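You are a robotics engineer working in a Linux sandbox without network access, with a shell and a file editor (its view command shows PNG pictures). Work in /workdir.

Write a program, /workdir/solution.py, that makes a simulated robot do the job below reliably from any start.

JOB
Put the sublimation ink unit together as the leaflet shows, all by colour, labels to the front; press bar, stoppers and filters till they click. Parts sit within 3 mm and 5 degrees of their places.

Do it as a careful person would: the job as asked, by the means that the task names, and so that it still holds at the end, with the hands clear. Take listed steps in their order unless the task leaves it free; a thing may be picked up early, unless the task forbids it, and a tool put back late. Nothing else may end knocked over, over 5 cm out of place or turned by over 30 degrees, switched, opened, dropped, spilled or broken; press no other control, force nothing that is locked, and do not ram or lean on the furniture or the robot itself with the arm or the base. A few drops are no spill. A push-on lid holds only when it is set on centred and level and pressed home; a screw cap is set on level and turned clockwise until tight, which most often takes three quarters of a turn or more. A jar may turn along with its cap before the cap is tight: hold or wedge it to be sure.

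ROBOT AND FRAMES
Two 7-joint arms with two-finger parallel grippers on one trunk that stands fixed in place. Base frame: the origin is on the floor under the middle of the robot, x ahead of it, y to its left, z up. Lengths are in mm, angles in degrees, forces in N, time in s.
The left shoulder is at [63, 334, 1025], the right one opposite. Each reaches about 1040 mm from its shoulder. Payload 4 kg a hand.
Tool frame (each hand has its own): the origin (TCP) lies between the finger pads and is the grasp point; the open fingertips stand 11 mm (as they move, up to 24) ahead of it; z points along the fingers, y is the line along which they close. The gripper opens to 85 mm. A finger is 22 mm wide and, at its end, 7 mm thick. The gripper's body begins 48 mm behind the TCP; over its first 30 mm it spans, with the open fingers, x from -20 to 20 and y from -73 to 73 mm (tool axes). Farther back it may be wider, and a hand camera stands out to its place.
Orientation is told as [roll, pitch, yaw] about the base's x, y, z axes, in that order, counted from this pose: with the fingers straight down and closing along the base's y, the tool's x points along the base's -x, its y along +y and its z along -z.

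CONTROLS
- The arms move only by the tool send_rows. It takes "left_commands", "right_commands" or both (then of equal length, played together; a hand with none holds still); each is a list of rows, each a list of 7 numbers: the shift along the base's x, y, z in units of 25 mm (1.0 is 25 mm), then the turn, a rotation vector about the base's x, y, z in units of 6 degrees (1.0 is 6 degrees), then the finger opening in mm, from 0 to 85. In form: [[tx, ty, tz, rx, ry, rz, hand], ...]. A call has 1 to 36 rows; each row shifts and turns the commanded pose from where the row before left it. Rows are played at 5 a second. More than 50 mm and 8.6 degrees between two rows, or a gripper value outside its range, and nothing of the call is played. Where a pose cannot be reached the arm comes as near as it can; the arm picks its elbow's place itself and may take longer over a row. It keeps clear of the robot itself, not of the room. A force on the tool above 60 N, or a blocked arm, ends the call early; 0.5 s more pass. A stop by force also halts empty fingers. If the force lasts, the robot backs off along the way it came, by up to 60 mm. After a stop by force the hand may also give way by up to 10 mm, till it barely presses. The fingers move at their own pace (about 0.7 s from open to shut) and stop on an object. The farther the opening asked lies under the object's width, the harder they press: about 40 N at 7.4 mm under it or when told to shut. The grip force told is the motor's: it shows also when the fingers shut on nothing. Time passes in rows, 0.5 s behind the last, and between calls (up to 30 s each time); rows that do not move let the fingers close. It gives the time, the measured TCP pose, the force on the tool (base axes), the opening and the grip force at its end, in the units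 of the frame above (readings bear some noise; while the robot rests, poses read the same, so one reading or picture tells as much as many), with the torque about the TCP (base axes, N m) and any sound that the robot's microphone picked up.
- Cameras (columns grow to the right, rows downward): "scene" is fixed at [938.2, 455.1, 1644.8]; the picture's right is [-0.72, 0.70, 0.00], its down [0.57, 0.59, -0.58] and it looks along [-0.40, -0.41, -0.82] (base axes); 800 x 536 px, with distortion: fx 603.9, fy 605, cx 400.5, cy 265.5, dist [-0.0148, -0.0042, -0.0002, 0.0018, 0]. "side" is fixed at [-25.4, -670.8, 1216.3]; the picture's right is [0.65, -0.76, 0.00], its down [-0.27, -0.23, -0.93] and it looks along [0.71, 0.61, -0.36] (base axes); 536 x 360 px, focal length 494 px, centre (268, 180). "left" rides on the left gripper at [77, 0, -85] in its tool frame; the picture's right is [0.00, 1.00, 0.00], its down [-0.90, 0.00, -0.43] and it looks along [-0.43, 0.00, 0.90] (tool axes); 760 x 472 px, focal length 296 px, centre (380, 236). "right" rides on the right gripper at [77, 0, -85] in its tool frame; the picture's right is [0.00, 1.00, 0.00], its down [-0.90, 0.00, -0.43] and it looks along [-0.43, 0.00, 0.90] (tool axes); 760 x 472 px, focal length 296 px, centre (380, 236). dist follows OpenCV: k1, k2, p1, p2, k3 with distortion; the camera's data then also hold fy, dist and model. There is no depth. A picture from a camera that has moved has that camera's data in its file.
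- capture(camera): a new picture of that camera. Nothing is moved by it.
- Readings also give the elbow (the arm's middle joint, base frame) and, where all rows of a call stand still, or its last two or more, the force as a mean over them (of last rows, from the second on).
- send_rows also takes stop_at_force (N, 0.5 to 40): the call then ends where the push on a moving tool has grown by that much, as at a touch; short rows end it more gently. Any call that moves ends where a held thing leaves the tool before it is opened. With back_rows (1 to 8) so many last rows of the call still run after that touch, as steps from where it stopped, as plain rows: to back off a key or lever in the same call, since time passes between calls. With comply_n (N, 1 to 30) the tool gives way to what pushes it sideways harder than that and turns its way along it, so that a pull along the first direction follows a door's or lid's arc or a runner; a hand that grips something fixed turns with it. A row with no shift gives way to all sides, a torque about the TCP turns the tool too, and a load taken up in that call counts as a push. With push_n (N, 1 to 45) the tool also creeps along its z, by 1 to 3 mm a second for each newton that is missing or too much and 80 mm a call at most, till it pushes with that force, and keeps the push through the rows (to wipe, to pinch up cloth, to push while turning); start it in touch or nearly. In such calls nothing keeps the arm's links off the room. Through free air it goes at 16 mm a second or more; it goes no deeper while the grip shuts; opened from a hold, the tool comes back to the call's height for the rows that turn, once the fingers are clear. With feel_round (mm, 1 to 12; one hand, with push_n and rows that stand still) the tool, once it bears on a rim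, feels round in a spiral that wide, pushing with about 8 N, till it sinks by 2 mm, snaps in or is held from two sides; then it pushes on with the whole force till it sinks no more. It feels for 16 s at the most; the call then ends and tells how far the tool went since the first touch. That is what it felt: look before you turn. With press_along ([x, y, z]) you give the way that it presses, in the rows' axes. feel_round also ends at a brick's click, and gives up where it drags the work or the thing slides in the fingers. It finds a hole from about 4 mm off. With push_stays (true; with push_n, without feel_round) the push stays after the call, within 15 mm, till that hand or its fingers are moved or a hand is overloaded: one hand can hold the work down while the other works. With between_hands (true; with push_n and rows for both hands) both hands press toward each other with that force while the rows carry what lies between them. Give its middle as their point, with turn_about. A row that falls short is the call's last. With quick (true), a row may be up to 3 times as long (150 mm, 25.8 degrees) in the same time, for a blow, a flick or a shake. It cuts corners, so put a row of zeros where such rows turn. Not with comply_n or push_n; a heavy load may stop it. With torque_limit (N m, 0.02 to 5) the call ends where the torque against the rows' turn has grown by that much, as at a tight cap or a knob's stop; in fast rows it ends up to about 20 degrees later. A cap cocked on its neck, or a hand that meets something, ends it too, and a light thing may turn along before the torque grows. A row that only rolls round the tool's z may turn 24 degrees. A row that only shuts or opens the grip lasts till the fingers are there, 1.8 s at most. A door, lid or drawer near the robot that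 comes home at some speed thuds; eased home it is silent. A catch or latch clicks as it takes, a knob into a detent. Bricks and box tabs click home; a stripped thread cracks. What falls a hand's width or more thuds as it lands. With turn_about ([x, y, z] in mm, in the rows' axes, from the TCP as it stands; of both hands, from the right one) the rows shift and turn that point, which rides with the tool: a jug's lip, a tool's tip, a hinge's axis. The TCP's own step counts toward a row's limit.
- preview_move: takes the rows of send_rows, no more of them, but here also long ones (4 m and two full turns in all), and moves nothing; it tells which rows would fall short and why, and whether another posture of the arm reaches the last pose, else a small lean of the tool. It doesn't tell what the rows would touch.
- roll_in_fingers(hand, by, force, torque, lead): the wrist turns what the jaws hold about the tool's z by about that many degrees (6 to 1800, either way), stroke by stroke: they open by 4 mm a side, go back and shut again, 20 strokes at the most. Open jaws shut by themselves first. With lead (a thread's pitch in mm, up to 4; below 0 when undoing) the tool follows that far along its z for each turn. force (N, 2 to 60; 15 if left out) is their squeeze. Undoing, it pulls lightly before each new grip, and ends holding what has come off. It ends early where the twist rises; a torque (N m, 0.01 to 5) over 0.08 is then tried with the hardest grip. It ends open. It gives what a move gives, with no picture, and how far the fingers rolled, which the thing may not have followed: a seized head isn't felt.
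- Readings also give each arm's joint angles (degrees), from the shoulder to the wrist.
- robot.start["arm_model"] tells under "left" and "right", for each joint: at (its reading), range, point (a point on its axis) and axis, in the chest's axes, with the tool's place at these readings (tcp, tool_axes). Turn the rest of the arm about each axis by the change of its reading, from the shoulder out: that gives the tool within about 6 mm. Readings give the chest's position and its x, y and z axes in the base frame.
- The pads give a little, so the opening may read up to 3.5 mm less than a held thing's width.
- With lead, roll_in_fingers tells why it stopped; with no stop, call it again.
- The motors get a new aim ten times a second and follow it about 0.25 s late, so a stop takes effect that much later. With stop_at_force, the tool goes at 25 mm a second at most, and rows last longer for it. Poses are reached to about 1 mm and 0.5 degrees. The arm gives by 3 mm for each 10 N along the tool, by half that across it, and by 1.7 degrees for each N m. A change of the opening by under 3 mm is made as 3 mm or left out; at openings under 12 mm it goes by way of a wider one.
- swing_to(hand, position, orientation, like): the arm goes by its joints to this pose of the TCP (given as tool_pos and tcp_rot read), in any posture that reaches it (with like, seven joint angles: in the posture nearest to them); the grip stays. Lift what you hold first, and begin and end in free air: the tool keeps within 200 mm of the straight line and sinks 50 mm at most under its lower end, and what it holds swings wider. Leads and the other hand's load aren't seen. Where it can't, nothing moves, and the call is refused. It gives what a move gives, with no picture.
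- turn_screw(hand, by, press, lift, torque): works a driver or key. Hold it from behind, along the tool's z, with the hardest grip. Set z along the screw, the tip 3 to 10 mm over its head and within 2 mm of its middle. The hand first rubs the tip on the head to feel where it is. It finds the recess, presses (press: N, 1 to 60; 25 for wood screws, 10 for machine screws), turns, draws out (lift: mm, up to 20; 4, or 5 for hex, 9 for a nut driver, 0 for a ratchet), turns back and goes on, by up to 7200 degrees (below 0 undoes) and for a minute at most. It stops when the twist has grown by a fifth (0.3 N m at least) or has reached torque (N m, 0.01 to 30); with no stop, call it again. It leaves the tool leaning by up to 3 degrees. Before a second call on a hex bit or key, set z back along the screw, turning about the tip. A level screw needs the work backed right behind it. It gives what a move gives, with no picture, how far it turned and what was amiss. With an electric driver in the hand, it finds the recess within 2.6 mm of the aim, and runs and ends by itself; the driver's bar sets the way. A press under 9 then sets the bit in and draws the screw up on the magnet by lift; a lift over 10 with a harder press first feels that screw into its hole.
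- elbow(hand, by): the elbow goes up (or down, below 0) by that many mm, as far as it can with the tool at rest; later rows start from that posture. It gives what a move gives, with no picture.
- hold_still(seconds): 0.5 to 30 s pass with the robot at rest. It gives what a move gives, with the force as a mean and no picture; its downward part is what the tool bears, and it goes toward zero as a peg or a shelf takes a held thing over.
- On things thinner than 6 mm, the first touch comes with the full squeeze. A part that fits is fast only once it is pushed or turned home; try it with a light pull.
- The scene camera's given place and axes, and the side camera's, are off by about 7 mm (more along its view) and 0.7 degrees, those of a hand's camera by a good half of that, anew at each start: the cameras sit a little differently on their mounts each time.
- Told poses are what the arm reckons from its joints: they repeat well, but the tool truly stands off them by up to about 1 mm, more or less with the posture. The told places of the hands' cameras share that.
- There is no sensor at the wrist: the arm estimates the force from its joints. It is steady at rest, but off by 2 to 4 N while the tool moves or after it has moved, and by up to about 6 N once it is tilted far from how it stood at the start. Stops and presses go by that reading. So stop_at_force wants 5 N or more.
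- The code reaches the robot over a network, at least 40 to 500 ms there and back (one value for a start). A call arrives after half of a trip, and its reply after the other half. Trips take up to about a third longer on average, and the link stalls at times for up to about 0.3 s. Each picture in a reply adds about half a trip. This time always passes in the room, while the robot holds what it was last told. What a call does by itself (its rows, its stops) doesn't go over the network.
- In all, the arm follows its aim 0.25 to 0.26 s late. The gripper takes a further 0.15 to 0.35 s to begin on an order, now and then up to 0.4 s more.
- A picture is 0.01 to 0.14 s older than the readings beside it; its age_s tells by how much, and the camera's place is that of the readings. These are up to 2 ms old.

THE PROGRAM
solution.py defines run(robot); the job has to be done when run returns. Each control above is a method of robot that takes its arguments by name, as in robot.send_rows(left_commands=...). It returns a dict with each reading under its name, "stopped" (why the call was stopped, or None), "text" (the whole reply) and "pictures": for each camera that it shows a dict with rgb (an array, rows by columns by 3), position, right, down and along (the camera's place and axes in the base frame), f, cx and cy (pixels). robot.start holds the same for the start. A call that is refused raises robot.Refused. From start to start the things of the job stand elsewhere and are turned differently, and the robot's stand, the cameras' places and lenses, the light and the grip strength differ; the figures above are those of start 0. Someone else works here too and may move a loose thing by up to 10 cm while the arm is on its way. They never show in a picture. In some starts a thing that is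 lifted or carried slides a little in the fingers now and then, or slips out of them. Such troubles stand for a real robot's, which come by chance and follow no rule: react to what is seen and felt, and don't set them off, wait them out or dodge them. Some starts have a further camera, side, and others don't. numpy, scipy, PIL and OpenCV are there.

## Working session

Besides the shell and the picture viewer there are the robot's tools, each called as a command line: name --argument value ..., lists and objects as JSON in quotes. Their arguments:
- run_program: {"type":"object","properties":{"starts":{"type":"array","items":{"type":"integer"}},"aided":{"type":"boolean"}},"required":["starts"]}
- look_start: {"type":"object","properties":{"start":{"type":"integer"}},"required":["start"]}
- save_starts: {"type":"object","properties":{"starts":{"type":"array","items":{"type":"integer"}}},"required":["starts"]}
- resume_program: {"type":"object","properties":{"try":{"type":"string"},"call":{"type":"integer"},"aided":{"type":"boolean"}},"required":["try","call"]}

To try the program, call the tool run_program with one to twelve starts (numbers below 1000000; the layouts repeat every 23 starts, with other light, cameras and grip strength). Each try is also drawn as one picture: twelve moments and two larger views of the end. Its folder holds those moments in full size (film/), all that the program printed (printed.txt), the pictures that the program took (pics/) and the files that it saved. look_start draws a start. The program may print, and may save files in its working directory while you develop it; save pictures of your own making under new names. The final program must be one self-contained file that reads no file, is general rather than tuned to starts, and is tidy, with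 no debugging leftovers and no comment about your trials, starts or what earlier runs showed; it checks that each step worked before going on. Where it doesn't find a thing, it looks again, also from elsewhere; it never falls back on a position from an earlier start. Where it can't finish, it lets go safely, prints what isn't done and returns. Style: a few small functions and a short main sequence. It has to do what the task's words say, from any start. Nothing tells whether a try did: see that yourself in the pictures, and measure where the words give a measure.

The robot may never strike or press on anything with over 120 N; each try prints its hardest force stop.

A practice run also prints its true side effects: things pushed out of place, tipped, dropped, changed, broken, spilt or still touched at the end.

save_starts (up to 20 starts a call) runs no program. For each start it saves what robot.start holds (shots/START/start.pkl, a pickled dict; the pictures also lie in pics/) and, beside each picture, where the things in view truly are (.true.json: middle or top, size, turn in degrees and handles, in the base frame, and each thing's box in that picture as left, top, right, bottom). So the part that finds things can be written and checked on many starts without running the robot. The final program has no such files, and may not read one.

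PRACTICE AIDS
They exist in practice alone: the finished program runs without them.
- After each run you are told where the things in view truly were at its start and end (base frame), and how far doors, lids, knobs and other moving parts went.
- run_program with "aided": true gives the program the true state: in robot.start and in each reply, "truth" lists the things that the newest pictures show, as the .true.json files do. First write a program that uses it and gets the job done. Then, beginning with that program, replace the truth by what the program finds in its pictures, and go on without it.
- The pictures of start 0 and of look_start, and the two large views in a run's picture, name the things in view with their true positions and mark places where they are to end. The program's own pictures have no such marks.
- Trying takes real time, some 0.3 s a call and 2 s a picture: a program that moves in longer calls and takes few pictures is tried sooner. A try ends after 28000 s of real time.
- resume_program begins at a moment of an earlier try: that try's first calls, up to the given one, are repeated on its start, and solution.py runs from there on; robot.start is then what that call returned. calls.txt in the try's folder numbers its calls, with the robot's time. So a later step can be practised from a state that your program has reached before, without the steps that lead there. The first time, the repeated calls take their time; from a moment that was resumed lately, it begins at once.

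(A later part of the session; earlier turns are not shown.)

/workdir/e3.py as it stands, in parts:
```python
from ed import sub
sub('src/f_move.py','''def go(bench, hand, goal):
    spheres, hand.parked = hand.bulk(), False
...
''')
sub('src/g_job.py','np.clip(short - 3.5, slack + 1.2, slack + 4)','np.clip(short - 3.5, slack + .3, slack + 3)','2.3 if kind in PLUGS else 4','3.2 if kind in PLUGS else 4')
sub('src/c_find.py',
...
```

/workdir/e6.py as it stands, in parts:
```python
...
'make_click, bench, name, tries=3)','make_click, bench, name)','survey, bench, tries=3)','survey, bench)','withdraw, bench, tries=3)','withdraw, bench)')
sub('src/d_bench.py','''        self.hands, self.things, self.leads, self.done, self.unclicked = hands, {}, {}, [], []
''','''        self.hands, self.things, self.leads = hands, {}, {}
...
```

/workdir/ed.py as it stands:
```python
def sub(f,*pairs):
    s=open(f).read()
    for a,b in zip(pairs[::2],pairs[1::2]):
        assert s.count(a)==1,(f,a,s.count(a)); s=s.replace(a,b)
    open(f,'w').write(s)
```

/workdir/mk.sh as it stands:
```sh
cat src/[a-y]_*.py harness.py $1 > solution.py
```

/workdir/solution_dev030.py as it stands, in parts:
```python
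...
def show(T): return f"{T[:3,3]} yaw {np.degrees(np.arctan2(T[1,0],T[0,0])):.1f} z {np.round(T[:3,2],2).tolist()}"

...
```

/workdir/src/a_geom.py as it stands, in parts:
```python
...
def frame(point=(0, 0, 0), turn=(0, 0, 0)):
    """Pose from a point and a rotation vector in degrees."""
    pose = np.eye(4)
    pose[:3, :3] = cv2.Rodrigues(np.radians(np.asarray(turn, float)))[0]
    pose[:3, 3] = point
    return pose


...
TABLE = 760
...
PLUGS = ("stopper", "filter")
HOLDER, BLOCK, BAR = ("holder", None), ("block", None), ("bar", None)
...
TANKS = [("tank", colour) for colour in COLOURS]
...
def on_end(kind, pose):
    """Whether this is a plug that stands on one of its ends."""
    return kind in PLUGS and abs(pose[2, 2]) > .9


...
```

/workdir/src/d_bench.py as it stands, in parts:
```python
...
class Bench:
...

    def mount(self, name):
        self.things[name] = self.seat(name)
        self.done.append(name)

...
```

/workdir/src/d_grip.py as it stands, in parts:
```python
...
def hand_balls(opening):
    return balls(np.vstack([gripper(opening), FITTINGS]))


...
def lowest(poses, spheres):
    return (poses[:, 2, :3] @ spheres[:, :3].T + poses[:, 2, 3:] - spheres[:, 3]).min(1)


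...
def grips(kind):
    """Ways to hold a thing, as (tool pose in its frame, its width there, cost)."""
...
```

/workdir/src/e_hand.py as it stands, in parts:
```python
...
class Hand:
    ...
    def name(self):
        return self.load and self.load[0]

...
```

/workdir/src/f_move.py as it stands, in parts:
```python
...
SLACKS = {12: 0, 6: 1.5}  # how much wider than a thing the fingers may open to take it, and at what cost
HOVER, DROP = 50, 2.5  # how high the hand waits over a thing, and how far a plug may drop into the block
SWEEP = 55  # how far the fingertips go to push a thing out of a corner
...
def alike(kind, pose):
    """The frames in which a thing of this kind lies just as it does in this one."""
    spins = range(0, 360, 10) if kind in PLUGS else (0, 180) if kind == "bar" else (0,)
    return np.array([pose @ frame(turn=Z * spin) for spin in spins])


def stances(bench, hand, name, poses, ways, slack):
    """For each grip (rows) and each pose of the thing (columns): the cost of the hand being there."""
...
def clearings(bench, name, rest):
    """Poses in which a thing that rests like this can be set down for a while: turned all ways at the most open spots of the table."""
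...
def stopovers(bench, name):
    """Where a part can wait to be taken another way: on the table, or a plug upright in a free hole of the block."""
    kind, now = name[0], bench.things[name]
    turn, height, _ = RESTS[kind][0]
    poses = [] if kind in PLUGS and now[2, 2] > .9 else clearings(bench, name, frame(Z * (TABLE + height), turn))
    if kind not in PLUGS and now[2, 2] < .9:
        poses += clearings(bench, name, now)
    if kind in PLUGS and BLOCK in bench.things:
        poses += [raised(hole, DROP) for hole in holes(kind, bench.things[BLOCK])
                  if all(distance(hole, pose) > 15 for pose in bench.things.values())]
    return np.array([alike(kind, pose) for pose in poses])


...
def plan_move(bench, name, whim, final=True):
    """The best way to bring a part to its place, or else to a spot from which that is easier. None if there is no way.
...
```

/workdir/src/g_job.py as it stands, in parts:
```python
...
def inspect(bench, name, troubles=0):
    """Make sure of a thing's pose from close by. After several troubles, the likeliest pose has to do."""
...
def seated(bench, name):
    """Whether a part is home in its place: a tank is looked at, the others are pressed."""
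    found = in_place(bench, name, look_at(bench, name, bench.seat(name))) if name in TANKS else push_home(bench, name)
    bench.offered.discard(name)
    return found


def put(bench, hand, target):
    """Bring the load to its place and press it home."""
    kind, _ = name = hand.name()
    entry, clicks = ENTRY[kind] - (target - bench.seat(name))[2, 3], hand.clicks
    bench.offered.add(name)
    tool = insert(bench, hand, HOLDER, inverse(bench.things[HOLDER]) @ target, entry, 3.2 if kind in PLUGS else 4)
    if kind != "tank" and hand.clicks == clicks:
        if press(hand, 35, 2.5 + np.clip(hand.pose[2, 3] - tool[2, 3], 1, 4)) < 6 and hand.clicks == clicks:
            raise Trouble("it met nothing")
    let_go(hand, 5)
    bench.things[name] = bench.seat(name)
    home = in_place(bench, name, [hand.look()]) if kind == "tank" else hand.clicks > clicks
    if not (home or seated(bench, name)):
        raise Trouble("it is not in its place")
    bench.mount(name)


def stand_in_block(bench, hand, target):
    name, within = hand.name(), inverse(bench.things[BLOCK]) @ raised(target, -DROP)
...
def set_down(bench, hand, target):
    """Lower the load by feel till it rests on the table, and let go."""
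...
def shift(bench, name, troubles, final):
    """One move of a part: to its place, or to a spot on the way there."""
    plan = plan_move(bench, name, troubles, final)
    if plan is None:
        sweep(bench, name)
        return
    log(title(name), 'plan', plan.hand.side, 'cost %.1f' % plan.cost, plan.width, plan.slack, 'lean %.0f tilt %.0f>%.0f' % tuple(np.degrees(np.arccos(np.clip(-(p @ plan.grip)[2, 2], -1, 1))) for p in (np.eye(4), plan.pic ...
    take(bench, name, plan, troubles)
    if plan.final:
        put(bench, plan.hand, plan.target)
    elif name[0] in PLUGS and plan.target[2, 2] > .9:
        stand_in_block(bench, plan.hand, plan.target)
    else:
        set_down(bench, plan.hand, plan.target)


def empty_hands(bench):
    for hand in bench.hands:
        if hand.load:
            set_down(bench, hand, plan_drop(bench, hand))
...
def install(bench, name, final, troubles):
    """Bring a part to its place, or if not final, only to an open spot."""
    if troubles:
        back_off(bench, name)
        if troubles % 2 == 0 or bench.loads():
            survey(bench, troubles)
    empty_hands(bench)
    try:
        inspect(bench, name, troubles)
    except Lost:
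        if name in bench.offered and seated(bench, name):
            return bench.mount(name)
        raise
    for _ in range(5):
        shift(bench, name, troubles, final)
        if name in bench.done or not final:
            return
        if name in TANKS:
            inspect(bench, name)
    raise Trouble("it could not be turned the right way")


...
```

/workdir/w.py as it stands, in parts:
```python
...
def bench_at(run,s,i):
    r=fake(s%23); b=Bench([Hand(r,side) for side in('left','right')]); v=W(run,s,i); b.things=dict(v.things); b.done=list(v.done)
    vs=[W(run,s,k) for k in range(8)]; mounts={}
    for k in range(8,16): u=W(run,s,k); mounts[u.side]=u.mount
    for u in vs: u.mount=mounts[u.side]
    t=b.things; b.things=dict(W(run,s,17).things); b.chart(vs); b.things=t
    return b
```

```bash
cd /workdir && cat src/b_fit.py src/c_find.py; cat k65.py; cat k66.py k67.py; cat harness.py
```

```text
# ---------------------------------------------------------------- measuring in pictures

GLARE = .3  # pixels by which bright areas may seem to spread into dark ones
HUES = {"cyan": (-158, 22, .16), "magenta": (-34, 24, .16), "yellow": (52, 15, .18), "orange": (12, 22, .13),
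        "wood": (35, 30, .07)}  # hue, its spread, and the tint that is too pale to count


class View:
    """One picture of a hand camera."""

    def __init__(self, picture, tool, gap, mount):
        self.rgb = picture["rgb"]
        self.smooth = cv2.GaussianBlur(self.rgb.astype(np.float32), (0, 0), .6)
        self.paints = {}
        self.focal = picture["f"]
        self.centre = np.array([picture["cx"], picture["cy"]]) - .5
        self.told = np.eye(4)
        self.told[:3] = np.array([picture[key] for key in ("right", "down", "along", "position")]).T
        self.tool, self.gap, self.mount = tool, gap, mount

    def camera(self, mount=None):
        mount = self.mount if mount is None else mount
        return self.told @ frame(mount[:3], mount[3:])

    def blockers(self, others):
        """The gripper and these (shape, pose), in the camera's frame."""
        back = inverse(self.camera())
        return [(shape, back @ pose) for shape, pose in [(gripper(self.gap), self.tool), *others]]

    def pixels(self, points):
        """Pixels of points given in the camera's frame."""
        return points[..., :2] / np.maximum(points[..., 2:], 1) * self.focal + self.centre

    def edges(self):
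        edges = grain(self.smooth, .5)
        return np.dstack([edges.real, edges.imag])

    def paint(self, name):
        """How well each pixel passes for a paint, from 0 to 255."""
        if name not in self.paints:
            red, green, blue = cv2.split(self.smooth)
            bright = np.maximum(np.maximum(red, green), blue)
            tint = (red - (green + blue) / 2 + .866j * (green - blue)) / (bright + 20)
            grey, light = np.clip(1.7 - abs(tint) * 5, 0, 1), np.clip(bright / 70 - .7, 0, 1)
            if name in HUES:
                hue, spread, pale = HUES[name]
                off = (np.angle(tint, deg=True) - hue + 180) % 360 - 180
                likeness = np.clip(abs(tint) / pale - 1, 0, 1) * np.exp(-(off / spread) ** 2)
            elif name == "white":
                likeness = grey * light
            elif name == "black":
                likeness = np.clip(2.2 - abs(tint) * 6, 0, 1) * np.clip((215 - bright) / 150, 0, 1)
            else:
                busy = cv2.GaussianBlur(np.hypot(*cv2.split(cv2.GaussianBlur(self.edges, (0, 0), 1.2))), (0, 0), 1.5)
                busy = np.clip(busy * 3.3 - .45, 0, 1)
                likeness = grey * busy * np.clip((260 - bright) / 110, 0, 1) if name == "glossy" else .2 + .8 * grey * (1 - busy) * (1 - light / 2)
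            self.paints[name] = np.uint8(likeness * 255)
        return self.paints[name]

    def flattened(self, image, grid, height):
        """An image of this view laid on a level grid at a height."""
        (x, y), cell = grid[0, 0], grid[1, 0, 0] - grid[0, 0, 0]
        plane = inverse(self.camera())[:3] @ [[0, cell, x], [cell, 0, y], [0, 0, height], [0, 0, 1]]
        plane[:2] = plane[:2] * self.focal + np.outer(self.centre, plane[2])
        return cv2.warpPerspective(image, plane, grid.shape[1::-1], flags=cv2.WARP_INVERSE_MAP | cv2.INTER_LINEAR)

    def shows(self, pixels, border):
        return ((pixels > border) & (pixels < np.array(self.rgb.shape[1::-1]) - 1 - border)).all(-1)


def sample(image, pixels):
    return cv2.remap(image, pixels.astype(np.float32), None, cv2.INTER_LINEAR, borderMode=cv2.BORDER_REPLICATE)


def edges_near(view, pixels, normals, reach):
    """For each outline point: the way along its normal to the nearest clear edge, that edge's
    contrast, and whether it rises or falls in brightness."""
    steps = np.arange(-reach - 1, reach + 1.1, .5)
    line = pixels[:, None] + steps[:, None] * normals[:, None]
    along = normals[:, None, ::-1] * [1, -1]
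    profile = sum(sample(view.smooth, line + along * side) for side in (-1, 0, 1)) / 3
    change = profile[:, 2:] - profile[:, :-2]
    slope = np.linalg.norm(change, axis=2) / np.sqrt(3)
    before, here, after = slope[:, :-2], slope[:, 1:-1], slope[:, 2:]
    peak = (here >= before) & (here > after)
    contrast = peak * here * 8 / np.sqrt(profile[:, 2:-2].mean(2) + 8)
    best = np.arange(len(pixels)), (np.sqrt(contrast) * np.exp(-(steps[2:-2] / reach) ** 2)).argmax(1)
    bend = np.minimum(before[best] - 2 * here[best] + after[best], -1e-6)
    offset = steps[2:-2][best[1]] + .25 * (before[best] - after[best]) / bend * peak[best]
    return offset, contrast[best], np.tanh(change[:, 1:-1][best].mean(1) / 15)


def in_sight(view, shape, pose, blockers, step):
    """The outline points of a shape that a view shows, their pixels, and the outline's normals there.
    The pose, and those of the (shape, pose) that may hide it, are in the camera's frame."""
    points, tangents = outline(shape, inverse(pose)[:3, 3], step)
    seen = apply(pose, points)
    pixels = view.pixels(seen)
    along = view.pixels(apply(pose, points + tangents * .1)) - pixels
    length = np.linalg.norm(along, axis=1)
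    keep = view.shows(pixels, 4) & (length * seen[:, 2] > .025 * view.focal)
    for other, at in blockers:
        back = inverse(at)
        keep[keep] = ~hidden(other, apply(back, seen[keep] * .99), back[:3, 3], .5)
    return points[keep], pixels[keep], (along[keep] / length[keep, None])[:, ::-1] * [1, -1]


def fit(sights, sigma, reaches=(6, 4, 3, 2, 2), step=2.5):
    """Unknowns (prior spread sigma, zero if fixed) that lay outlines on the pictures' edges.
    A sight is (view, shape, place, blockers), where place(unknowns) is the shape's pose in the camera's frame."""
    sigma = np.array(sigma, float)
    free = np.diag(sigma)[sigma > 0]
    state = np.zeros(len(free))
    for reach in reaches:
        rows = []
        for view, shape, place, blockers in sights:
            points, pixels, normals = in_sight(view, shape, place(state @ free), blockers, step)
            if len(points):
                moved = [view.pixels(apply(place(state @ free + .01 * way), points)) - pixels for way in free]
                rows.append(np.c_[(*edges_near(view, pixels, normals, reach), 100 * (moved * normals).sum(2).T)])
        if not rows:
            break
        rows = np.vstack(rows)
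        offset, strength, slopes = rows[:, 0], rows[:, 1], np.c_[rows[:, 3:], rows[:, 2] * GLARE]
        trust, change = strength ** 2 / (strength ** 2 + 36), np.zeros(len(free) + 1)
        for _ in range(5):
            weighted = slopes.T * trust / (1 + ((offset - slopes @ change) / (.25 * reach)) ** 2)
            change = np.linalg.solve(weighted @ slopes + np.eye(len(change)), weighted @ offset - [*state, 0])
        state += change[:-1]
    return state @ free


def measure(shape, pose, views, sigma, others=(), about=None, **options):
    """The pose refined in these views, by shifts and turns along the axes of the frame about.
    Others are the (shape, pose) that may stand in the way."""
    about = frame(middle(shape, pose)) if about is None else about
    inner = inverse(about) @ pose

    def sight(view):
        outer = inverse(view.camera()) @ about
        return view, shape, lambda change: outer @ frame(change[:3], change[3:]) @ inner, view.blockers(others)

    change = fit([sight(view) for view in views], sigma, **options)
    return about @ frame(change[:3], change[3:]) @ inner


def agreement(view, shape, poses, others, blur):
    """For each of these poses, all near the first: how well the view's edges suit the shape's outline, up to 1."""
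    poses = inverse(view.camera()) @ poses
    points, _, normals = in_sight(view, shape, poses[0], view.blockers(others), 1 + np.ptp(shape[:, 1:4] + shape[:, 4:]) / 60)
    if not len(points):
        return np.zeros(len(poses))
    edges = sample(cv2.GaussianBlur(view.edges, (0, 0), blur), view.pixels(placed(poses, points)))
    return (edges @ [1, 1j] @ (normals @ [1, -1j]) ** 2).real / (len(points) + 5)


def locate(shape, pose, view, sigma, others, about=None):
    """Like measure, in one view, for a thing that may be a few sigma off. Also gives the agreement."""
    about = frame(middle(shape, pose)) if about is None else about
    draws = RANDOM.normal(0, np.linspace(0, 2, 3000)[:, None], (3000, 6)) * np.sign(sigma)
    moves = np.tile(np.eye(4), (len(draws), 1, 1))
    moves[:, :3, 3], moves[:, :3, :3] = (draws * sigma)[:, :3], Rotation.from_rotvec((draws * sigma)[:, 3:], degrees=True).as_matrix()
    poses = about @ moves @ inverse(about) @ pose
    best = poses[(agreement(view, shape, poses, others, 1.5) * np.exp(-(draws ** 2).sum(1) / 40)).argmax()]
    pose = measure(shape, best, [view], sigma, others, about, reaches=(4, 3, 2, 2), step=1.5)
    return pose, agreement(view, shape, pose[None], others, .5)[0]


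def finger_marks(gap):
    """The rubber of the finger pads and the light strip beside it, in the tool frame."""
    tip, half = fingertip(gap), gap / 2
    return np.array([part for side in (-1, 1) for part in (
        box(-11, 11, side * half, side * (half + 1.3), tip - 37.5, tip),
        box(10.95, 11, side * (half + 1.45), side * (half + 6.6), tip - 37.5, tip - 2.9))])


def grain(image, faint):
    """Clear edges as unit complex numbers at twice the angle of their normals; nil where it is plain."""
    shades = np.log(image + 12)
    across, down = cv2.Sobel(shades, -1, 1, 0), cv2.Sobel(shades, -1, 0, 1)
    xx, xy, yy = (cv2.transform(product, np.ones((1, 3))) for product in (across * across, across * down, down * down))
    return (xx - yy + 2j * xy) / (xx + yy + faint ** 2)


def camera_mount(views):
    """How the camera sits on its hand, from the fingers in its pictures."""
    shifts, score = np.mgrid[-8:8.1, -8:8.1, -14:14.1].reshape(3, -1).T, 0
    for view in views:
        pose = inverse(view.told) @ view.tool
        points, tangents = outline(finger_marks(view.gap), inverse(pose)[:3, 3], 2.5)
        along = (view.pixels(apply(pose, points + tangents)) - view.pixels(apply(pose, points))) @ [1, 1j]
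        edges = sample(cv2.GaussianBlur(view.edges, (0, 0), .8), view.pixels(apply(pose, points) - shifts[:, None]))
        score -= (edges @ [1, 1j] @ (along.conj() / along)).real
    guess = np.r_[shifts[score.argmax()], 0, 0, 0]
    sights = [(view, finger_marks(view.gap),
               lambda change, view=view: inverse(view.camera(guess + change)) @ view.tool, []) for view in views]
    return guess + fit(sights, [2, 2, 2, .1, .1, .1], (2, 2, 2), step=1)


# ---------------------------------------------------------------- finding things

CELL = 2
GRID = np.mgrid[400:900:CELL, -500:640:CELL].transpose(1, 2, 0)


def spots(xs, ys, zs):
    return np.array(list(itertools.product(xs, ys, zs)), float)


def corners(shape, grow=0):
    return shape[:, None, 1:4] + (shape[:, None, 4:] + grow) * spots(*[(-1, 1)] * 3)


def ring(radius, y, z):
    return np.array([[radius, y, z], [-radius, y, z], [0, y + radius, z], [0, y - radius, z]])


# Places on each kind of thing that show its paint from any side; None stands for its ink colour.
SPOTS = {
    "holder": {"magenta": spots([127], [-12], [40]), "cyan": spots([114], [-12], [40]),
               "yellow": spots([140], [-12], [40]), "white": spots([-83, 0, 83], [-28, 28], [RIM])},
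    "block": {"wood": spots([0, -74, -42, 42, 74], [0, -30, 30], [12])},
    "tank": {"white": np.r_[spots([-11, 11], [0, 20], [80]), ring(4, PORT_Y, PORT_TOP)], None: ring(5, -PORT_Y, PORT_TOP)},
    "fallen tank": {"white": np.r_[spots([0], [-12, 12], [68]), spots([0], [PORT_Y], [84])],
                    None: np.r_[spots([0], [-15, 15], [50]), spots([-2, 0, 2], [-PORT_Y], [85])]},
    "bar": {"orange": np.r_[spots([-4, 4], [0], [18, 30]), spots([-85, -45, 45, 85], [0], [4])]},
    "stopper": {None: np.r_[spots([0], [0], [13, 4]), ring(5, 0, 17)]},
    "filter": {"white": np.r_[ring(7, 0, 15), spots([0], [0], [4, 9])], None: spots([0], [0], [25, 28])},
}

# How each kind may rest: the turn from upright, the height of its origin, and the paint all round it.
RESTS = {
    "holder": [(Z * 0, 0, None)], "block": [(Z * 0, 0, "bare")], "bar": [(Z * 0, 0, None), (X * 99, 8.8, None)],
    "tank": [(Z * 0, 0, None), (Y * 90, 17, None), (Y * -90, 17, None), (X * 90, 25, None), (X * -90, 25, None)],
    "stopper": [(Y * 90, 7, "bare"), (Y * 180, 19.8, "bare"), (Z * 0, 12 - STEM, "wood"), (Y * 45, 12, "wood")],
    "filter": [(Y * 90, 8.5, "bare"), (Y * 62, 2.1, "bare"), (Y * 123, 18.6, "bare"), (Z * 0, 12 - STEM, "wood")],
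}


def unhidden(view, solids, level=0):
    """The weight of each pixel: nil on the fingers and on solids that rise over this level, else the greater the nearer the table."""
    rows, columns = np.indices(view.rgb.shape[:2], np.float32) - np.float32(view.centre[::-1, None, None])
    mask = (300 / (view.told[2, 3] - TABLE)) ** 4 / (1 + (rows ** 2 + columns ** 2) / view.focal ** 2) ** 2
    mask = np.pad(np.float32(mask[5:-5, 5:-5]), 5)
    for shape, pose in [(gripper(view.gap), view.tool), *solids]:
        for points in apply(pose, corners(shape, 1)):
            seen = apply(inverse(view.camera()), points)
            if seen[:, 2].min() > 5 and points[:, 2].max() > TABLE + level + 7 and shape is not SHAPES["block"]:
                cv2.fillConvexPoly(mask, cv2.convexHull(view.pixels(seen).round().astype(np.int32)), 0)
    return mask


def colouring(name, pose):
    """The paints to be expected of a thing at this pose, each with its places."""
    ground = next((paint for _, height, paint in RESTS[name[0]] if abs(pose[2, 3] - TABLE - height) < .1), None)
    ink = "glossy" if name == ("stopper", "black") and ground == "bare" else name[1]
    kind = "fallen tank" if name in TANKS and pose[2, 2] < .5 else name[0]
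    paints = [(paint or ink, apply(pose, places)) for paint, places in SPOTS[kind].items()]
    if ground:
        reach = np.abs(SHAPES[name[0]][:, 4:6]).max(0) + 9
        around = apply(pose, spots([-reach[0], reach[0]], [-reach[1], reach[1]], [0, 25]))
        paints.append((ground, np.c_[around[:, :2], np.full(8, TABLE + 12 if ground == "wood" else pose[2, 3])]))
    return paints


def traces(kind, pose, eye, step):
    """Lines (points, directions) that an eye in the thing's frame sees: the outline, and on a lying
    stopper the streaks of light along its stem, which tell its two ends apart."""
    lines = [outline(SHAPES[kind], eye, step)]
    if kind == "stopper" and abs(pose[2, 2]) < .5:
        angles = np.arctan2(eye[1], eye[0]) + np.radians([-44, -22, 0, 22, 44])
        streaks = np.array([[3.8 * np.cos(angle), 3.8 * np.sin(angle), z] for angle in angles for z in (2, 3.2, 4.4, 5.5)])
        lines.append((streaks, 0 * streaks + Z))
    return lines


def traced(outline_mark, streak_mark=1):
    return outline_mark * np.clip(.5 + 2 * streak_mark, 0, 1)


def rating(name, pose, views, masks):
    """How well colours and edges in these views suit the named thing at this pose, from 0 to 1."""
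    paints, marks, weights = colouring(name, pose), 0, .02
    for view, mask in zip(views, masks):
        back, seen = inverse(view.camera()), []
        for paint, places in paints:
            pixels = view.pixels(apply(back, places))[None]
            seen.append((sample(view.paint(paint), pixels) / 255, pixels))
        for points, tangents in traces(name[0], pose, inverse(back @ pose)[:3, 3], 2):
            pixels, ahead = (view.pixels(apply(back @ pose, points + tangents * way))[None] for way in (0, .1))
            along = (ahead - pixels) @ [1, 1j]
            seen.append((-(sample(view.edges, pixels) @ [1, 1j] * along.conj() / (along + 1e-9)).real, pixels))
        marks += np.array([(mark * sample(mask, pixels)).mean() for mark, pixels in seen])
        weights += np.array([sample(mask, pixels).mean() for _, pixels in seen])
    colours, lines = np.split(marks / weights, [len(paints)])
    if DEBUG: print(np.round(marks/weights,2).tolist(),end='')  #D
    scale = 1.3 if paints[0][0] == "glossy" else .7 if paints[-1][0] == "wood" else 1  # by how well it stands out there
    return scale * traced(*lines) * np.prod(colours + .01 / weights[:len(paints)]) ** (1 / len(paints))


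def agreed(views, masks, grid, height, paint=None):
    """A paint, or else the edges, on a level grid, as far as the views agree on it there."""
    total, weights = 0, .05
    for view, mask in zip(views, masks):
        weight = view.flattened(mask, grid, height)
        flat = view.flattened(view.paint(paint) if paint else view.smooth, grid, height)
        flat = flat / np.float32(255) if paint else grain(flat, .4 * np.ptp(grid[:2, 0, 0]))
        total, weights = total + flat * weight, weights + weight
    return total / weights


def guesses(name, views, masks, grid, level):
    """Poses on the table, or on a level over it, at which the views agree on the thing's colours and outline, best first."""
    layer = functools.cache(lambda height, paint: agreed(views, masks, grid, height, paint).ravel())

    def layers(points, paint):
        return [(layer(round(z / 2 / cell) * 2 * cell, paint), round(x / cell) * grid.shape[1] + round(y / cell))
                for x, y, z in points]

    def following(cells, points, tangents):
        along = np.complex64(tangents @ [1j, 1])
        edges = sum(flat.take(cells + shift, mode="clip") * way.conj() ** 2 for way, (flat, shift) in zip(along, layers(points, None)))
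        return -edges.real / sum(abs(along) ** 2)

    shape, cell, found = SHAPES[name[0]], grid[1, 0, 0] - grid[0, 0, 0], []
    size = np.linalg.norm(shape[:, 1:4] + shape[:, 4:], axis=1).max()
    for turn, height, _ in (rest for rest in RESTS[name[0]] if not level or rest[2] != "wood"):
        rest = frame(Z * (TABLE + level + height), turn)
        lines = traces(name[0], rest, rest[2, :3] * 1000, 1.5 + size / 20)
        for yaw in np.arange(0, 1 if on_end(name[0], rest) else 360, min(15, 350 / size)):
            pose = frame(turn=Z * yaw) @ rest
            paints = [layers(places, paint) for paint, places in colouring(name, pose)]
            cells, scores = np.flatnonzero(paints[0][0][0] > .15) - paints[0][0][1], 1
            for places in paints:
                scores = scores * np.mean([flat.take(cells + shift, mode="clip") for flat, shift in places], 0) ** (1 / len(paints))
                cells, scores = cells[scores > .35], scores[scores > .35]
            scores *= traced(*(following(cells, apply(pose, points), tangents @ pose[:2, :3].T) for points, tangents in lines))
            found += [(scores[i], nudged(pose, [*grid.reshape(-1, 2)[cells[i] % (grid.size // 2)], 0])) for i in np.argsort(-scores)[:4]]
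    return sorted(found, key=lambda guess: -guess[0])


def possible(kind, pose, others):
    """Whether a thing can be there: a plug stands or leans only in a hole of its size, and nothing lies within another thing."""
    if kind in PLUGS and pose[2, 2] > .6:
        return all(min(np.hypot(*(pose - hole)[:2, 3]) for hole in holes(kind, at)) < 6 for shape, at in others if shape is SHAPES["block"])
    return all(outside(shape, apply(inverse(at) @ pose, SHAPES[kind][:, 1:4])).min() > 3 for shape, at in others if shape is not TUBES)


def holes(kind, block):
    return [block @ frame([x, BORE_Y[kind], 12 - STEM]) for x in POCKET_X.values()]


def find(name, views, others, grid=GRID, level=0):
    """Likely poses of a thing in these views, each with its rating, best first."""
    masks = [unhidden(view, others, level) for view in views]
    tried, found = [], []
    for score, guess in guesses(name, views, masks, grid, level):
        if len(tried) > 5 or tried and score < .5 * tried[0][0]:
            break
        fresh = all(distance(guess, pose) > 8 or np.linalg.norm(turn_between(guess, pose)) > 25 for _, pose in tried)
        if fresh and possible(name[0], guess, others):
            tried.append((score, guess))
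            near = sorted(views, key=lambda view: distance(view.told, guess))[:4]
            pose = measure(SHAPES[name[0]], guess, near, (3, 3, 0, 0, 0, 10), others, reaches=(4, 3, 2, 2))
            found.append((rating(name, pose, views, masks), pose))
            if DEBUG: print('   ',name,show(guess),'%.2f rating %.2f'%(score,found[-1][0]))  #D
    return sorted(found, key=lambda result: -result[0])


def adjust(views, things):
    """Refine the camera's mount in one hand's views, together with the places of these (shape, pose)."""
    mount = views[0].mount.copy()

    def moving(view, pose, index):
        return lambda change: inverse(view.camera(mount + change[:6])) @ nudged(pose, [*change[index:index + 2], 0], Z * change[index + 2])

    sights = [(view, shape, moving(view, pose, 6 + 3 * index), view.blockers([]))
              for view in views for index, (shape, pose) in enumerate(things)]
    sights += [(view, finger_marks(view.gap), lambda change, view=view: inverse(view.camera(mount + change[:6])) @ view.tool, [])
               for view in views]
    change = fit(sights, [1, 1, 1, .4, .4, .4] + [2, 2, 1] * len(things), (4, 3, 2, 2), step=4)
    views[0].mount += change[:6]


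from w import *
import resource
def rss(): return resource.getrusage(0).ru_maxrss/1024
def desc(p): return p and (p.hand.side,round(p.cost,1),p.width,'lean %.0f tilt %.0f>%.0f' % tuple(np.degrees(np.arccos(np.clip(-(q @ p.grip)[2, 2], -1, 1))) for q in (np.eye(4), p.pick, p.target)),p.final,show(p.target))
def chain(b,n):
    for _ in range(4):
        t=time.time(); p=plan_move(b,n,0); print('  ',desc(p),'%.1f s %.0f MB'%(time.time()-t,rss()))
        if not p or p.final: break
        b.things[n]=p.target
b=bench_at(36,177,18); print('bench',rss())
t=time.time(); p=plan_move(b,('filter','yellow'),0,False); print(time.time()-t,rss(),p and p.cost)
n=('stopper','magenta'); b=bench_at(36,182,90)
for I in ([88,89,90],[116,117,118],[119,120,121],list(range(100,116))):
    vs=[W(36,182,i) for i in I]; f=find(n,vs,b.others(n),around(n,frame([755,29,0]),130) if len(I)==3 else GRID); print([('%.2f'%r,show(p)) for r,p in f[:2]])
b.things[n]=f[0][1]; chain(b,n)
n=('tank','cyan'); b=bench_at(36,179,47); b.things.pop(n,None); print(show(b.things[HOLDER]))
for I in ([45,46,47],[48,49,50],[51,52,53]):
    vs=[W(36,179,i) for i in I]; f=find(n,vs,b.others(n),around(n,b.things[HOLDER],130),RIM); print([('%.2f'%r,show(p)) for r,p in f[:2]])
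b.things[n]=f[0][1]; chain(b,n)
n=('tank','black'); b=bench_at(36,188,52); chain(b,n)
n=('stopper','yellow'); b=bench_at(36,185,84); b.things[n]=W(36,185,107).things[n]; chain(b,n)
import glob,re,collections
import numpy as np
G=collections.defaultdict(list)
for f in sorted(glob.glob('runs/0[23]*_start*/moves.txt')):
    if int(f[5:8])<29: continue
    cur={}
    for l in open(f):
        m=re.match(r'w(\d+) (\w) t ([\d.]+) p \[(.*?)\].*gap ([\d.]+) ff ([\d.]+)',l)
        if not m: continue
        s=m[2]; gap=float(m[5]); ff=float(m[6]); p=np.array(m[4].split(),float)
        if s not in cur and ff>15 and gap>3: cur[s]=dict(g=gap,n=0,t=float(m[3]),ff=ff,gs=[])
        elif s in cur:
            c=cur[s]; c['n']+=1
            if ff<10:
                slip=gap<c['g']-2
                G[14 if c['g']<15.2 else 17 if c['g']<19 else 'other'].append((c['g'],slip,f[5:8]+f[14:-10],c['n'],float(m[3])-c['t'],p,c['ff'])); del cur[s]
for k in (14,17,'other'):
    g=G[k]
    if k!='other': print(k,sorted(collections.Counter(round(x[0]*2)/2 for x in g).items()))
    for x in g:
        if x[1]: print('   slip',x[0],x[2],'calls',x[3],'t %.0f'%x[4],x[5],x[6])
from w import *
def test(r,s,I,names):
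    b=bench_at(r,s,I[-1]); vs=[W(r,s,i) for i in I]
    for name in names:
        seat=b.seat(name); out=[]
        for v in vs:
            p,sc=locate(SHAPES[name[0]],seat,v,(2,2,1.2,0,0,0 if name[0] in PLUGS else 2),b.others(name)); out.append('%.2f/%.0f'%(sc,distance(p,seat)))
        masks=[unhidden(v,b.others(name),seat[2,3]-TABLE+STEM) for v in vs]
        print(s,name,out,'rating %.2f'%rating(name,seat,vs,masks))
test(36,182,[97,98,99],ORDER[5:])
test(36,187,[86,87,88],ORDER[5:])
test(36,179,[20,21,22],ORDER[:5])
test(35,171,[16,17,18],ORDER[:5])
# development harness: truth as detector
import pickle, sys, time

np.set_printoptions(suppress=True, linewidth=170, precision=1)
KINDS = {"ink tank holder": "holder", "retaining bar": "bar", "plug block": "block", "leaflet": "leaflet"}
SHAPES["leaflet"] = np.array([box(-210, 210, -97, 97, 0, 265)], float)
def true_pose(t):
    n = t['name']; w = n.split()
    name = (KINDS[n], None) if n in KINDS else ({"tank": "tank", "stopper": "stopper", "filter": "filter"}[w[-1]], w[0])
    R = frame(t['centre'], Z * t['yaw']); kind = name[0]
    if kind in PLUGS: R = R @ frame(turn=-t['tilt'] * Y)
    elif t['tilt'] > 3: R = R @ frame(turn=t['tilt'] * X)
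    return name, R @ frame([-32 * (kind == 'holder'), 0, -t['size'][2] / 2])
def truths(reply):
    T = reply.get('truth') or []
    if isinstance(T, dict): T = T.get('things', [])
    return dict(true_pose(t) for t in T if t['name'] in KINDS or t['name'].split()[-1] in ('tank', 'stopper', 'filter'))
def show(T): return f"{T[:3,3]} yaw {np.degrees(np.arctan2(T[1,0],T[0,0])):.1f} z {np.round(T[:3,2],2).tolist()}"

DEBUG=False
class DEV: log=None; n=0; truth={}; last={}
def log(*a):
    if DEV.log: print(*a,file=DEV.log,flush=True)
def dev_start(bench): DEV.log=open('log.txt','w'); DEV.moves=open('moves.txt','w'); DEV.truth=truths(bench.hands[0].robot.start); DEV.bench=bench
def dev_look(hand):
    rep=hand.robot.capture(camera=hand.side); pic=rep['pictures'][hand.side]; v=View(pic,hand.pose,hand.gap,hand.mount)
    DEV.last=truths(rep); DEV.truth.update(DEV.last); b=DEV.bench
    pickle.dump(dict(pic={**pic,'rgb':cv2.imencode('.png',pic['rgb'])[1]},tool=hand.pose,gap=hand.gap,mount=hand.mount.copy(),truth=dict(DEV.truth),side=hand.side,things=dict(b.things),load=hand.load,done=list(b.done)),open('w%03d.pkl'%DEV.n,'wb')); DEV.n+=1; return v
def state(hand):
    r=hand.reply; extra={k:v for k,v in r.items() if not any(k.endswith(e) for e in('tool_pos','tcp_rot','contact_force','torque','finger_gap','finger_force','angles','elbow','mean force','z of')) and k not in('text','pictures','truth','clock','chest position','chest axes') and v}
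    if DEV.log: print(f"w{DEV.n} {hand.side[0]} t {r['clock']} p {hand.pose[:3,3]} aim-p {(hand.aim-hand.pose)[:3,3]} F {hand.force} gap {hand.gap} ff {r[hand.side+'_finger_force']} q {np.round(hand.joints).astype(int).tolist()}",extra or '',file=DEV.moves,flush=True)
def err(n,p,t):
    c=Z*(SHAPES[n[0]][:,3]+SHAPES[n[0]][:,6]).max()/2; d=apply(p,c)-apply(t,c)
    if n[0] in PLUGS: a=np.degrees(np.arccos(np.clip(p[:3,2]@t[:3,2],-1,1)))
    else: a=min(np.linalg.norm(turn_between(q,t)) for q in ([p] if n[0] in('tank','holder') else [p,p@frame(turn=Z*180)]))
    return d,a
def report(tag,name,found,before=None):
    t=DEV.truth.get(name); s=f'  w{DEV.n-1} {tag} {title(name)}'
    for i,(r,p) in enumerate(found[:3]):
        s+=' | %.2f'%r
        if t is not None: d,a=err(name,p,t); s+=' err %s %.1f'%(d,a) if i==0 else ' (%.0f %.0f)'%(np.linalg.norm(d),a)
        elif i==0: s+=' '+show(p)
        if before is not None: d,a=err(name,p,before); s+=' moved %s %.1f'%(d,a)
    log(s)
```

```bash
cd /workdir && export OMP_NUM_THREADS=1 OPENBLAS_NUM_THREADS=1 && cat w.py | head -40; cat > k68.py <<'E'
from w import *
import resource
def rss(): return resource.getrusage(0).ru_maxrss/1024
def desc(p): return p and (p.hand.side,round(p.cost,1),p.width,'lean %.0f tilt %.0f>%.0f' % tuple(np.degrees(np.arccos(np.clip(-(q @ p.grip)[2, 2], -1, 1))) for q in (np.eye(4), p.pick, p.target)),p.final,show(p.target))
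def chain(b,n):
    for _ in range(4):
        t=time.time(); p=plan_move(b,n,0); print('  ',desc(p),'%.1f s %.0f MB'%(time.time()-t,rss()))
        if not p or p.final: break
        b.things[n]=p.target
print([ (round(float(np.degrees(np.arccos(np.clip(-g[2,2],-1,1))))),w,round(c,1)) for g,w,c in grips('stopper')[::2]])
n=('stopper','magenta')
for xy in ([755,29],[600,-150],[560,330]):
    b=bench_at(36,182,90); print(xy,show(b.things[HOLDER]),show(b.things[BLOCK]))
    b.things[n]=frame([*xy,TABLE+19.8],Y*180); chain(b,n)
E
python k68.py
```

```text
from dev import *
import dev
def W(run,s,i):
    d=load(f'runs/{run:03d}_start{s}/w{i:03d}.pkl'); pic={**d['pic'],'rgb':cv2.imdecode(d['pic']['rgb'],1)}
    v=View(pic,d['tool'],d['gap'],d['mount']); v.truth,v.things,v.load,v.done,v.side=d['truth'],d['things'],d['load'],d['done'],d['side']; return v
def crop(v,p,half=45,S=4,gam=.55):
    u=v.pixels(apply(inverse(v.camera()),p)); im=cv2.getRectSubPix(np.ascontiguousarray(v.rgb[...,::-1]),(2*half,2*half),tuple(map(float,u.round())))
    return cv2.resize((255*(im/255.)**gam).astype(np.uint8),None,fx=S,fy=S,interpolation=cv2.INTER_CUBIC)
def bench_at(run,s,i):
    r=fake(s%23); b=Bench([Hand(r,side) for side in('left','right')]); v=W(run,s,i); b.things=dict(v.things); b.done=list(v.done)
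    vs=[W(run,s,k) for k in range(8)]; mounts={}
    for k in range(8,16): u=W(run,s,k); mounts[u.side]=u.mount
    for u in vs: u.mount=mounts[u.side]
    t=b.things; b.things=dict(W(run,s,17).things); b.chart(vs); b.things=t
    return b
[(0, 14, np.float64(1.3)), (0, 14, np.float64(1.3)), (0, 14, np.float64(1.3)), (0, 14, np.float64(1.3)), (0, 14, np.float64(1.3)), (0, 14, np.float64(2.0)), (0, 14, np.float64(2.0)), (0, 14, np.float64(2.0)), (0, 14, np.float64(2.0)), (0, 14, np.float64(2.0)), (20, 14, np.float64(3.0)), (20, 14, np.float64(2.3)), (20, 14, np.float64(1.8)), (20, 14, np.float64(1.5)), (20, 14, np.float64(2.6)), (27, 14, np.float64(3.2)), (27, 14, np.float64(1.3)), (27, 14, np.float64(3.4)), (27, 14, np.float64(1.7)), (27, 14, np.float64(4.0)), (27, 14, np.float64(2.3)), (27, 14, np.float64(3.1)), (27, 14, np.float64(2.0)), (27, 14, np.float64(1.5)), (27, 14, np.float64(2.7)), (35, 14, np.float64(3.7)), (35, 14, np.float64(1.5)), (35, 14, np.float64(4.1)), (35, 14, np.float64(2.1)), (35, 14, np.float64(3.3)), (35, 14, np.float64(2.1)), (35, 14, np.float64(1.4)), (35, 14, np.float64(2.4)), (50, 14, np.float64(3.8)), (50, 14, np.float64(1.7)), (50, 14, np.float64(3.2)), (50, 14, np.float64(1.6)), (50, 14, np.float64(1.8)), (50, 14, np.float64(3.2)), (65, 14, np.float64(3.3)), (65, 14, np.float64(1.4)), (65, 14, np.float64(2.4)), (65, 14, np.float64(1.8)), (65, 14, np.float64(1.6)), (65, 14, np.float64(2.1)), (65, 14, np.float64(2.9)), (80, 14, np.float64(2.1)), (80, 14, np.float64(0.9)), (80, 14, np.float64(2.4)), (80, 14, np.float64(0.9)), (80, 14, np.float64(2.7)), (80, 14, np.float64(1.0)), (80, 14, np.float64(3.5)), (80, 14, np.float64(1.4)), (80, 14, np.float64(1.4)), (80, 14, np.float64(1.5)), (80, 14, np.float64(1.7)), (80, 14, np.float64(2.2)), (80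, 14, np.float64(2.4)), (80, 14, np.float64(2.8)), (80, 14, np.float64(3.3)), (90, 14, np.float64(2.3)), (90, 14, np.float64(1.3)), (90, 14, np.float64(1.3)), (90, 14, np.float64(1.3)), (90, 14, np.float64(1.3)), (90, 14, np.float64(3.0)), (90, 14, np.float64(2.0)), (90, 14, np.float64(2.0)), (90, 14, np.float64(2.0)), (90, 14, np.float64(2.0)), (100, 14, np.float64(2.2)), (100, 14, np.float64(1.1)), (100, 14, np.float64(1.1)), (100, 14, np.float64(1.0)), (100, 14, np.float64(1.0)), (100, 14, np.float64(2.8)), (100, 14, np.float64(1.7)), (100, 14, np.float64(1.6)), (100, 14, np.float64(1.5)), (100, 14, np.float64(1.3)), (115, 14, np.float64(3.1)), (115, 14, np.float64(1.2)), (115, 14, np.float64(0.9)), (115, 14, np.float64(0.9)), (115, 14, np.float64(0.9)), (115, 14, np.float64(3.1)), (115, 14, np.float64(1.5)), (115, 14, np.float64(1.2)), (115, 14, np.float64(1.0)), (115, 14, np.float64(0.9)), (135, 14, np.float64(3.1)), (135, 14, np.float64(2.4)), (135, 14, np.float64(3.1)), (135, 14, np.float64(1.5)), (135, 14, np.float64(1.3)), (135, 14, np.float64(2.0)), (135, 14, np.float64(1.2)), (135, 14, np.float64(1.1)), (135, 14, np.float64(4.3)), (135, 14, np.float64(2.1)), (135, 14, np.float64(1.4)), (135, 14, np.float64(1.0)), (135, 14, np.float64(0.9)), (135, 14, np.float64(3.9)), (135, 14, np.float64(1.6)), (135, 14, np.float64(1.0)), (135, 14, np.float64(0.9)), (135, 14, np.float64(0.9)), (90, 20, 5), (90, 20, 5), (90, 20, 5)]
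[755, 29] [685.1  71.  760. ] yaw -90.7 z [0.0, 0.0, 1.0] [ 580.1 -104.7  760. ] yaw -89.9 z [0.0, 0.0, 1.0]
   None 6.0 s 190 MB
[600, -150] [685.1  71.  760. ] yaw -90.7 z [0.0, 0.0, 1.0] [ 580.1 -104.7  760. ] yaw -89.9 z [0.0, 0.0, 1.0]
   None 5.2 s 205 MB
[560, 330] [685.1  71.  760. ] yaw -90.7 z [0.0, 0.0, 1.0] [ 580.1 -104.7  760. ] yaw -89.9 z [0.0, 0.0, 1.0]
   None 4.5 s 205 MB
```

```bash
cd /workdir && export OMP_NUM_THREADS=1 OPENBLAS_NUM_THREADS=1 && cat > k69.py <<'E'
from w import *
n=('stopper','magenta')
b=bench_at(36,182,90); print(b.wall,b.front,{k:v[:3,3].round() for k,v in b.things.items()})
b.things[n]=frame([560,250,TABLE+19.8],Y*180)
ways=grips('stopper'); starts=alike('stopper',b.things[n])
for h in b.hands:
    c=stances(b,h,n,starts,ways,12)
    print(h.side,[(i,round(float(np.degrees(np.arccos(np.clip(-ways[i][0][2,2],-1,1))))),round(c[i].min(),1)) for i in range(0,len(ways),2) if np.isfinite(c[i].min())])
for i,(g,w,c) in enumerate(ways[::2]):
    lean=round(float(np.degrees(np.arccos(np.clip(-g[2,2],-1,1)))))
    if lean>=115:
        t=starts[0]@g; sp=hand_balls(w+12)
        print(lean,'%.1f %.1f'%(lowest(t[None],sp)[0]-TABLE, lowest(t[None],sp[sp[:,2]<-40])[0]-TABLE),round(c,1),end=' | ')
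E
python k69.py
```

```text
484 500 {('holder', None): array([685.,  71., 760.]), ('block', None): array([ 580., -105.,  760.]), ('bar', None): array([685.,  71., 847.]), ('tank', 'cyan'): array([686., 134., 767.]), ('tank', 'magenta'): array([685.,  92., 767.]), ('tank', 'yellow'): array([685.,  50., 767.]), ('tank', 'black'): array([684.,   8., 767.]), ('filter', 'cyan'): array([ 728., -147.,  768.]), ('filter', 'magenta'): array([ 637., -170.,  768.]), ('filter', 'yellow'): array([ 511., -146.,  768.]), ('filter', 'black'): array([ 601., -125.,  765.]), ('stopper', 'cyan'): array([ 559., -125.,  765.]), ('stopper', 'magenta'): array([ 527., -214.,  767.]), ('stopper', 'yellow'): array([ 522., -108.,  767.]), ('stopper', 'black'): array([543.,  35., 767.])}
left [(182, 135, np.float64(0.4)), (184, 135, np.float64(0.4)), (186, 135, np.float64(0.4)), (188, 135, np.float64(0.4)), (190, 135, np.float64(0.4))]
right [(182, 135, np.float64(0.4)), (184, 135, np.float64(0.4)), (186, 135, np.float64(0.4)), (188, 135, np.float64(0.4)), (190, 135, np.float64(0.4))]
115 -49.1 -49.1 3.1 | 115 -49.1 -49.1 1.2 | 115 -49.1 -49.1 0.9 | 115 -49.1 -49.1 0.9 | 115 -49.1 -49.1 0.9 | 115 -52.6 -52.6 3.1 | 115 -52.6 -52.6 1.5 | 115 -52.6 -52.6 1.2 | 115 -52.6 -52.6 1.0 | 115 -52.6 -52.6 0.9 | 135 4.6 10.9 3.1 | 135 4.6 10.9 2.4 | 135 0.6 6.9 3.1 | 135 0.6 6.9 1.5 | 135 0.6 6.9 1.3 | 135 -1.4 4.9 2.0 | 135 -1.4 4.9 1.2 | 135 -1.4 4.9 1.1 | 135 -4.4 1.9 4.3 | 135 -4.4 1.9 2.1 | 135 -4.4 1.9 1.4 | 135 -4.4 1.9 1.0 | 135 -4.4 1.9 0.9 | 135 -7.9 -1.6 3.9 | 135 -7.9 -1.6 1.6 | 135 -7.9 -1.6 1.0 | 135 -7.9 -1.6 0.9 | 135 -7.9 -1.6 0.9 | 
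```

```bash
cd /workdir && export OMP_NUM_THREADS=1 OPENBLAS_NUM_THREADS=1 && python - <<'E'
from ed import sub
sub('src/f_move.py','''    poses = [] if kind in PLUGS and now[2, 2] > .9 else clearings(bench, name, frame(Z * (TABLE + height), turn))
''','''    height += DROP * (now[2, 2] < -.9)
    poses = [] if kind in PLUGS and now[2, 2] > .9 else clearings(bench, name, frame(Z * (TABLE + height), turn))
''','and how far a plug may drop into the block','and how far a plug may drop when let go')
sub('src/g_job.py','''        set_down(bench, plan.hand, plan.target)


def empty''','''        set_down(bench, plan.hand, plan.target)
        if name in TANKS or on_end(name[0], plan.pick):
            inspect(bench, name)


def empty''','''            return
        if name in TANKS:
            inspect(bench, name)
    raise''','''            return
    raise''','''        if name in bench.offered and seated(bench, name):
            return bench.mount(name)
        raise
''','''        if name not in bench.offered or not seated(bench, name):
            raise
        bench.finish(name)
        return
''','''    bench.mount(name)


def stand''','''    bench.finish(name)


def stand''')
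sub('src/d_bench.py','def mount(self, name):','def finish(self, name):')
E
grep -n "bench.mount" src/*.py; sh mk.sh; python k68.py | tail -n +2
```

```text
[755, 29] [685.1  71.  760. ] yaw -90.7 z [0.0, 0.0, 1.0] [ 580.1 -104.7  760. ] yaw -89.9 z [0.0, 0.0, 1.0]
   None 4.5 s 191 MB
[600, -150] [685.1  71.  760. ] yaw -90.7 z [0.0, 0.0, 1.0] [ 580.1 -104.7  760. ] yaw -89.9 z [0.0, 0.0, 1.0]
   None 5.1 s 202 MB
[560, 330] [685.1  71.  760. ] yaw -90.7 z [0.0, 0.0, 1.0] [ 580.1 -104.7  760. ] yaw -89.9 z [0.0, 0.0, 1.0]
   ('left', np.float64(10.4), 14, 'lean 135 tilt 45>45', False, '[574.9 139.4 769.5] yaw 18.0 z [0.31, -0.95, 0.0]') 5.1 s 202 MB
   ('right', np.float64(3.7), 14, 'lean 90 tilt 0>90', True, '[669.3  92.2 848. ] yaw 69.3 z [0.0, 0.0, 1.0]') 1.4 s 202 MB
```

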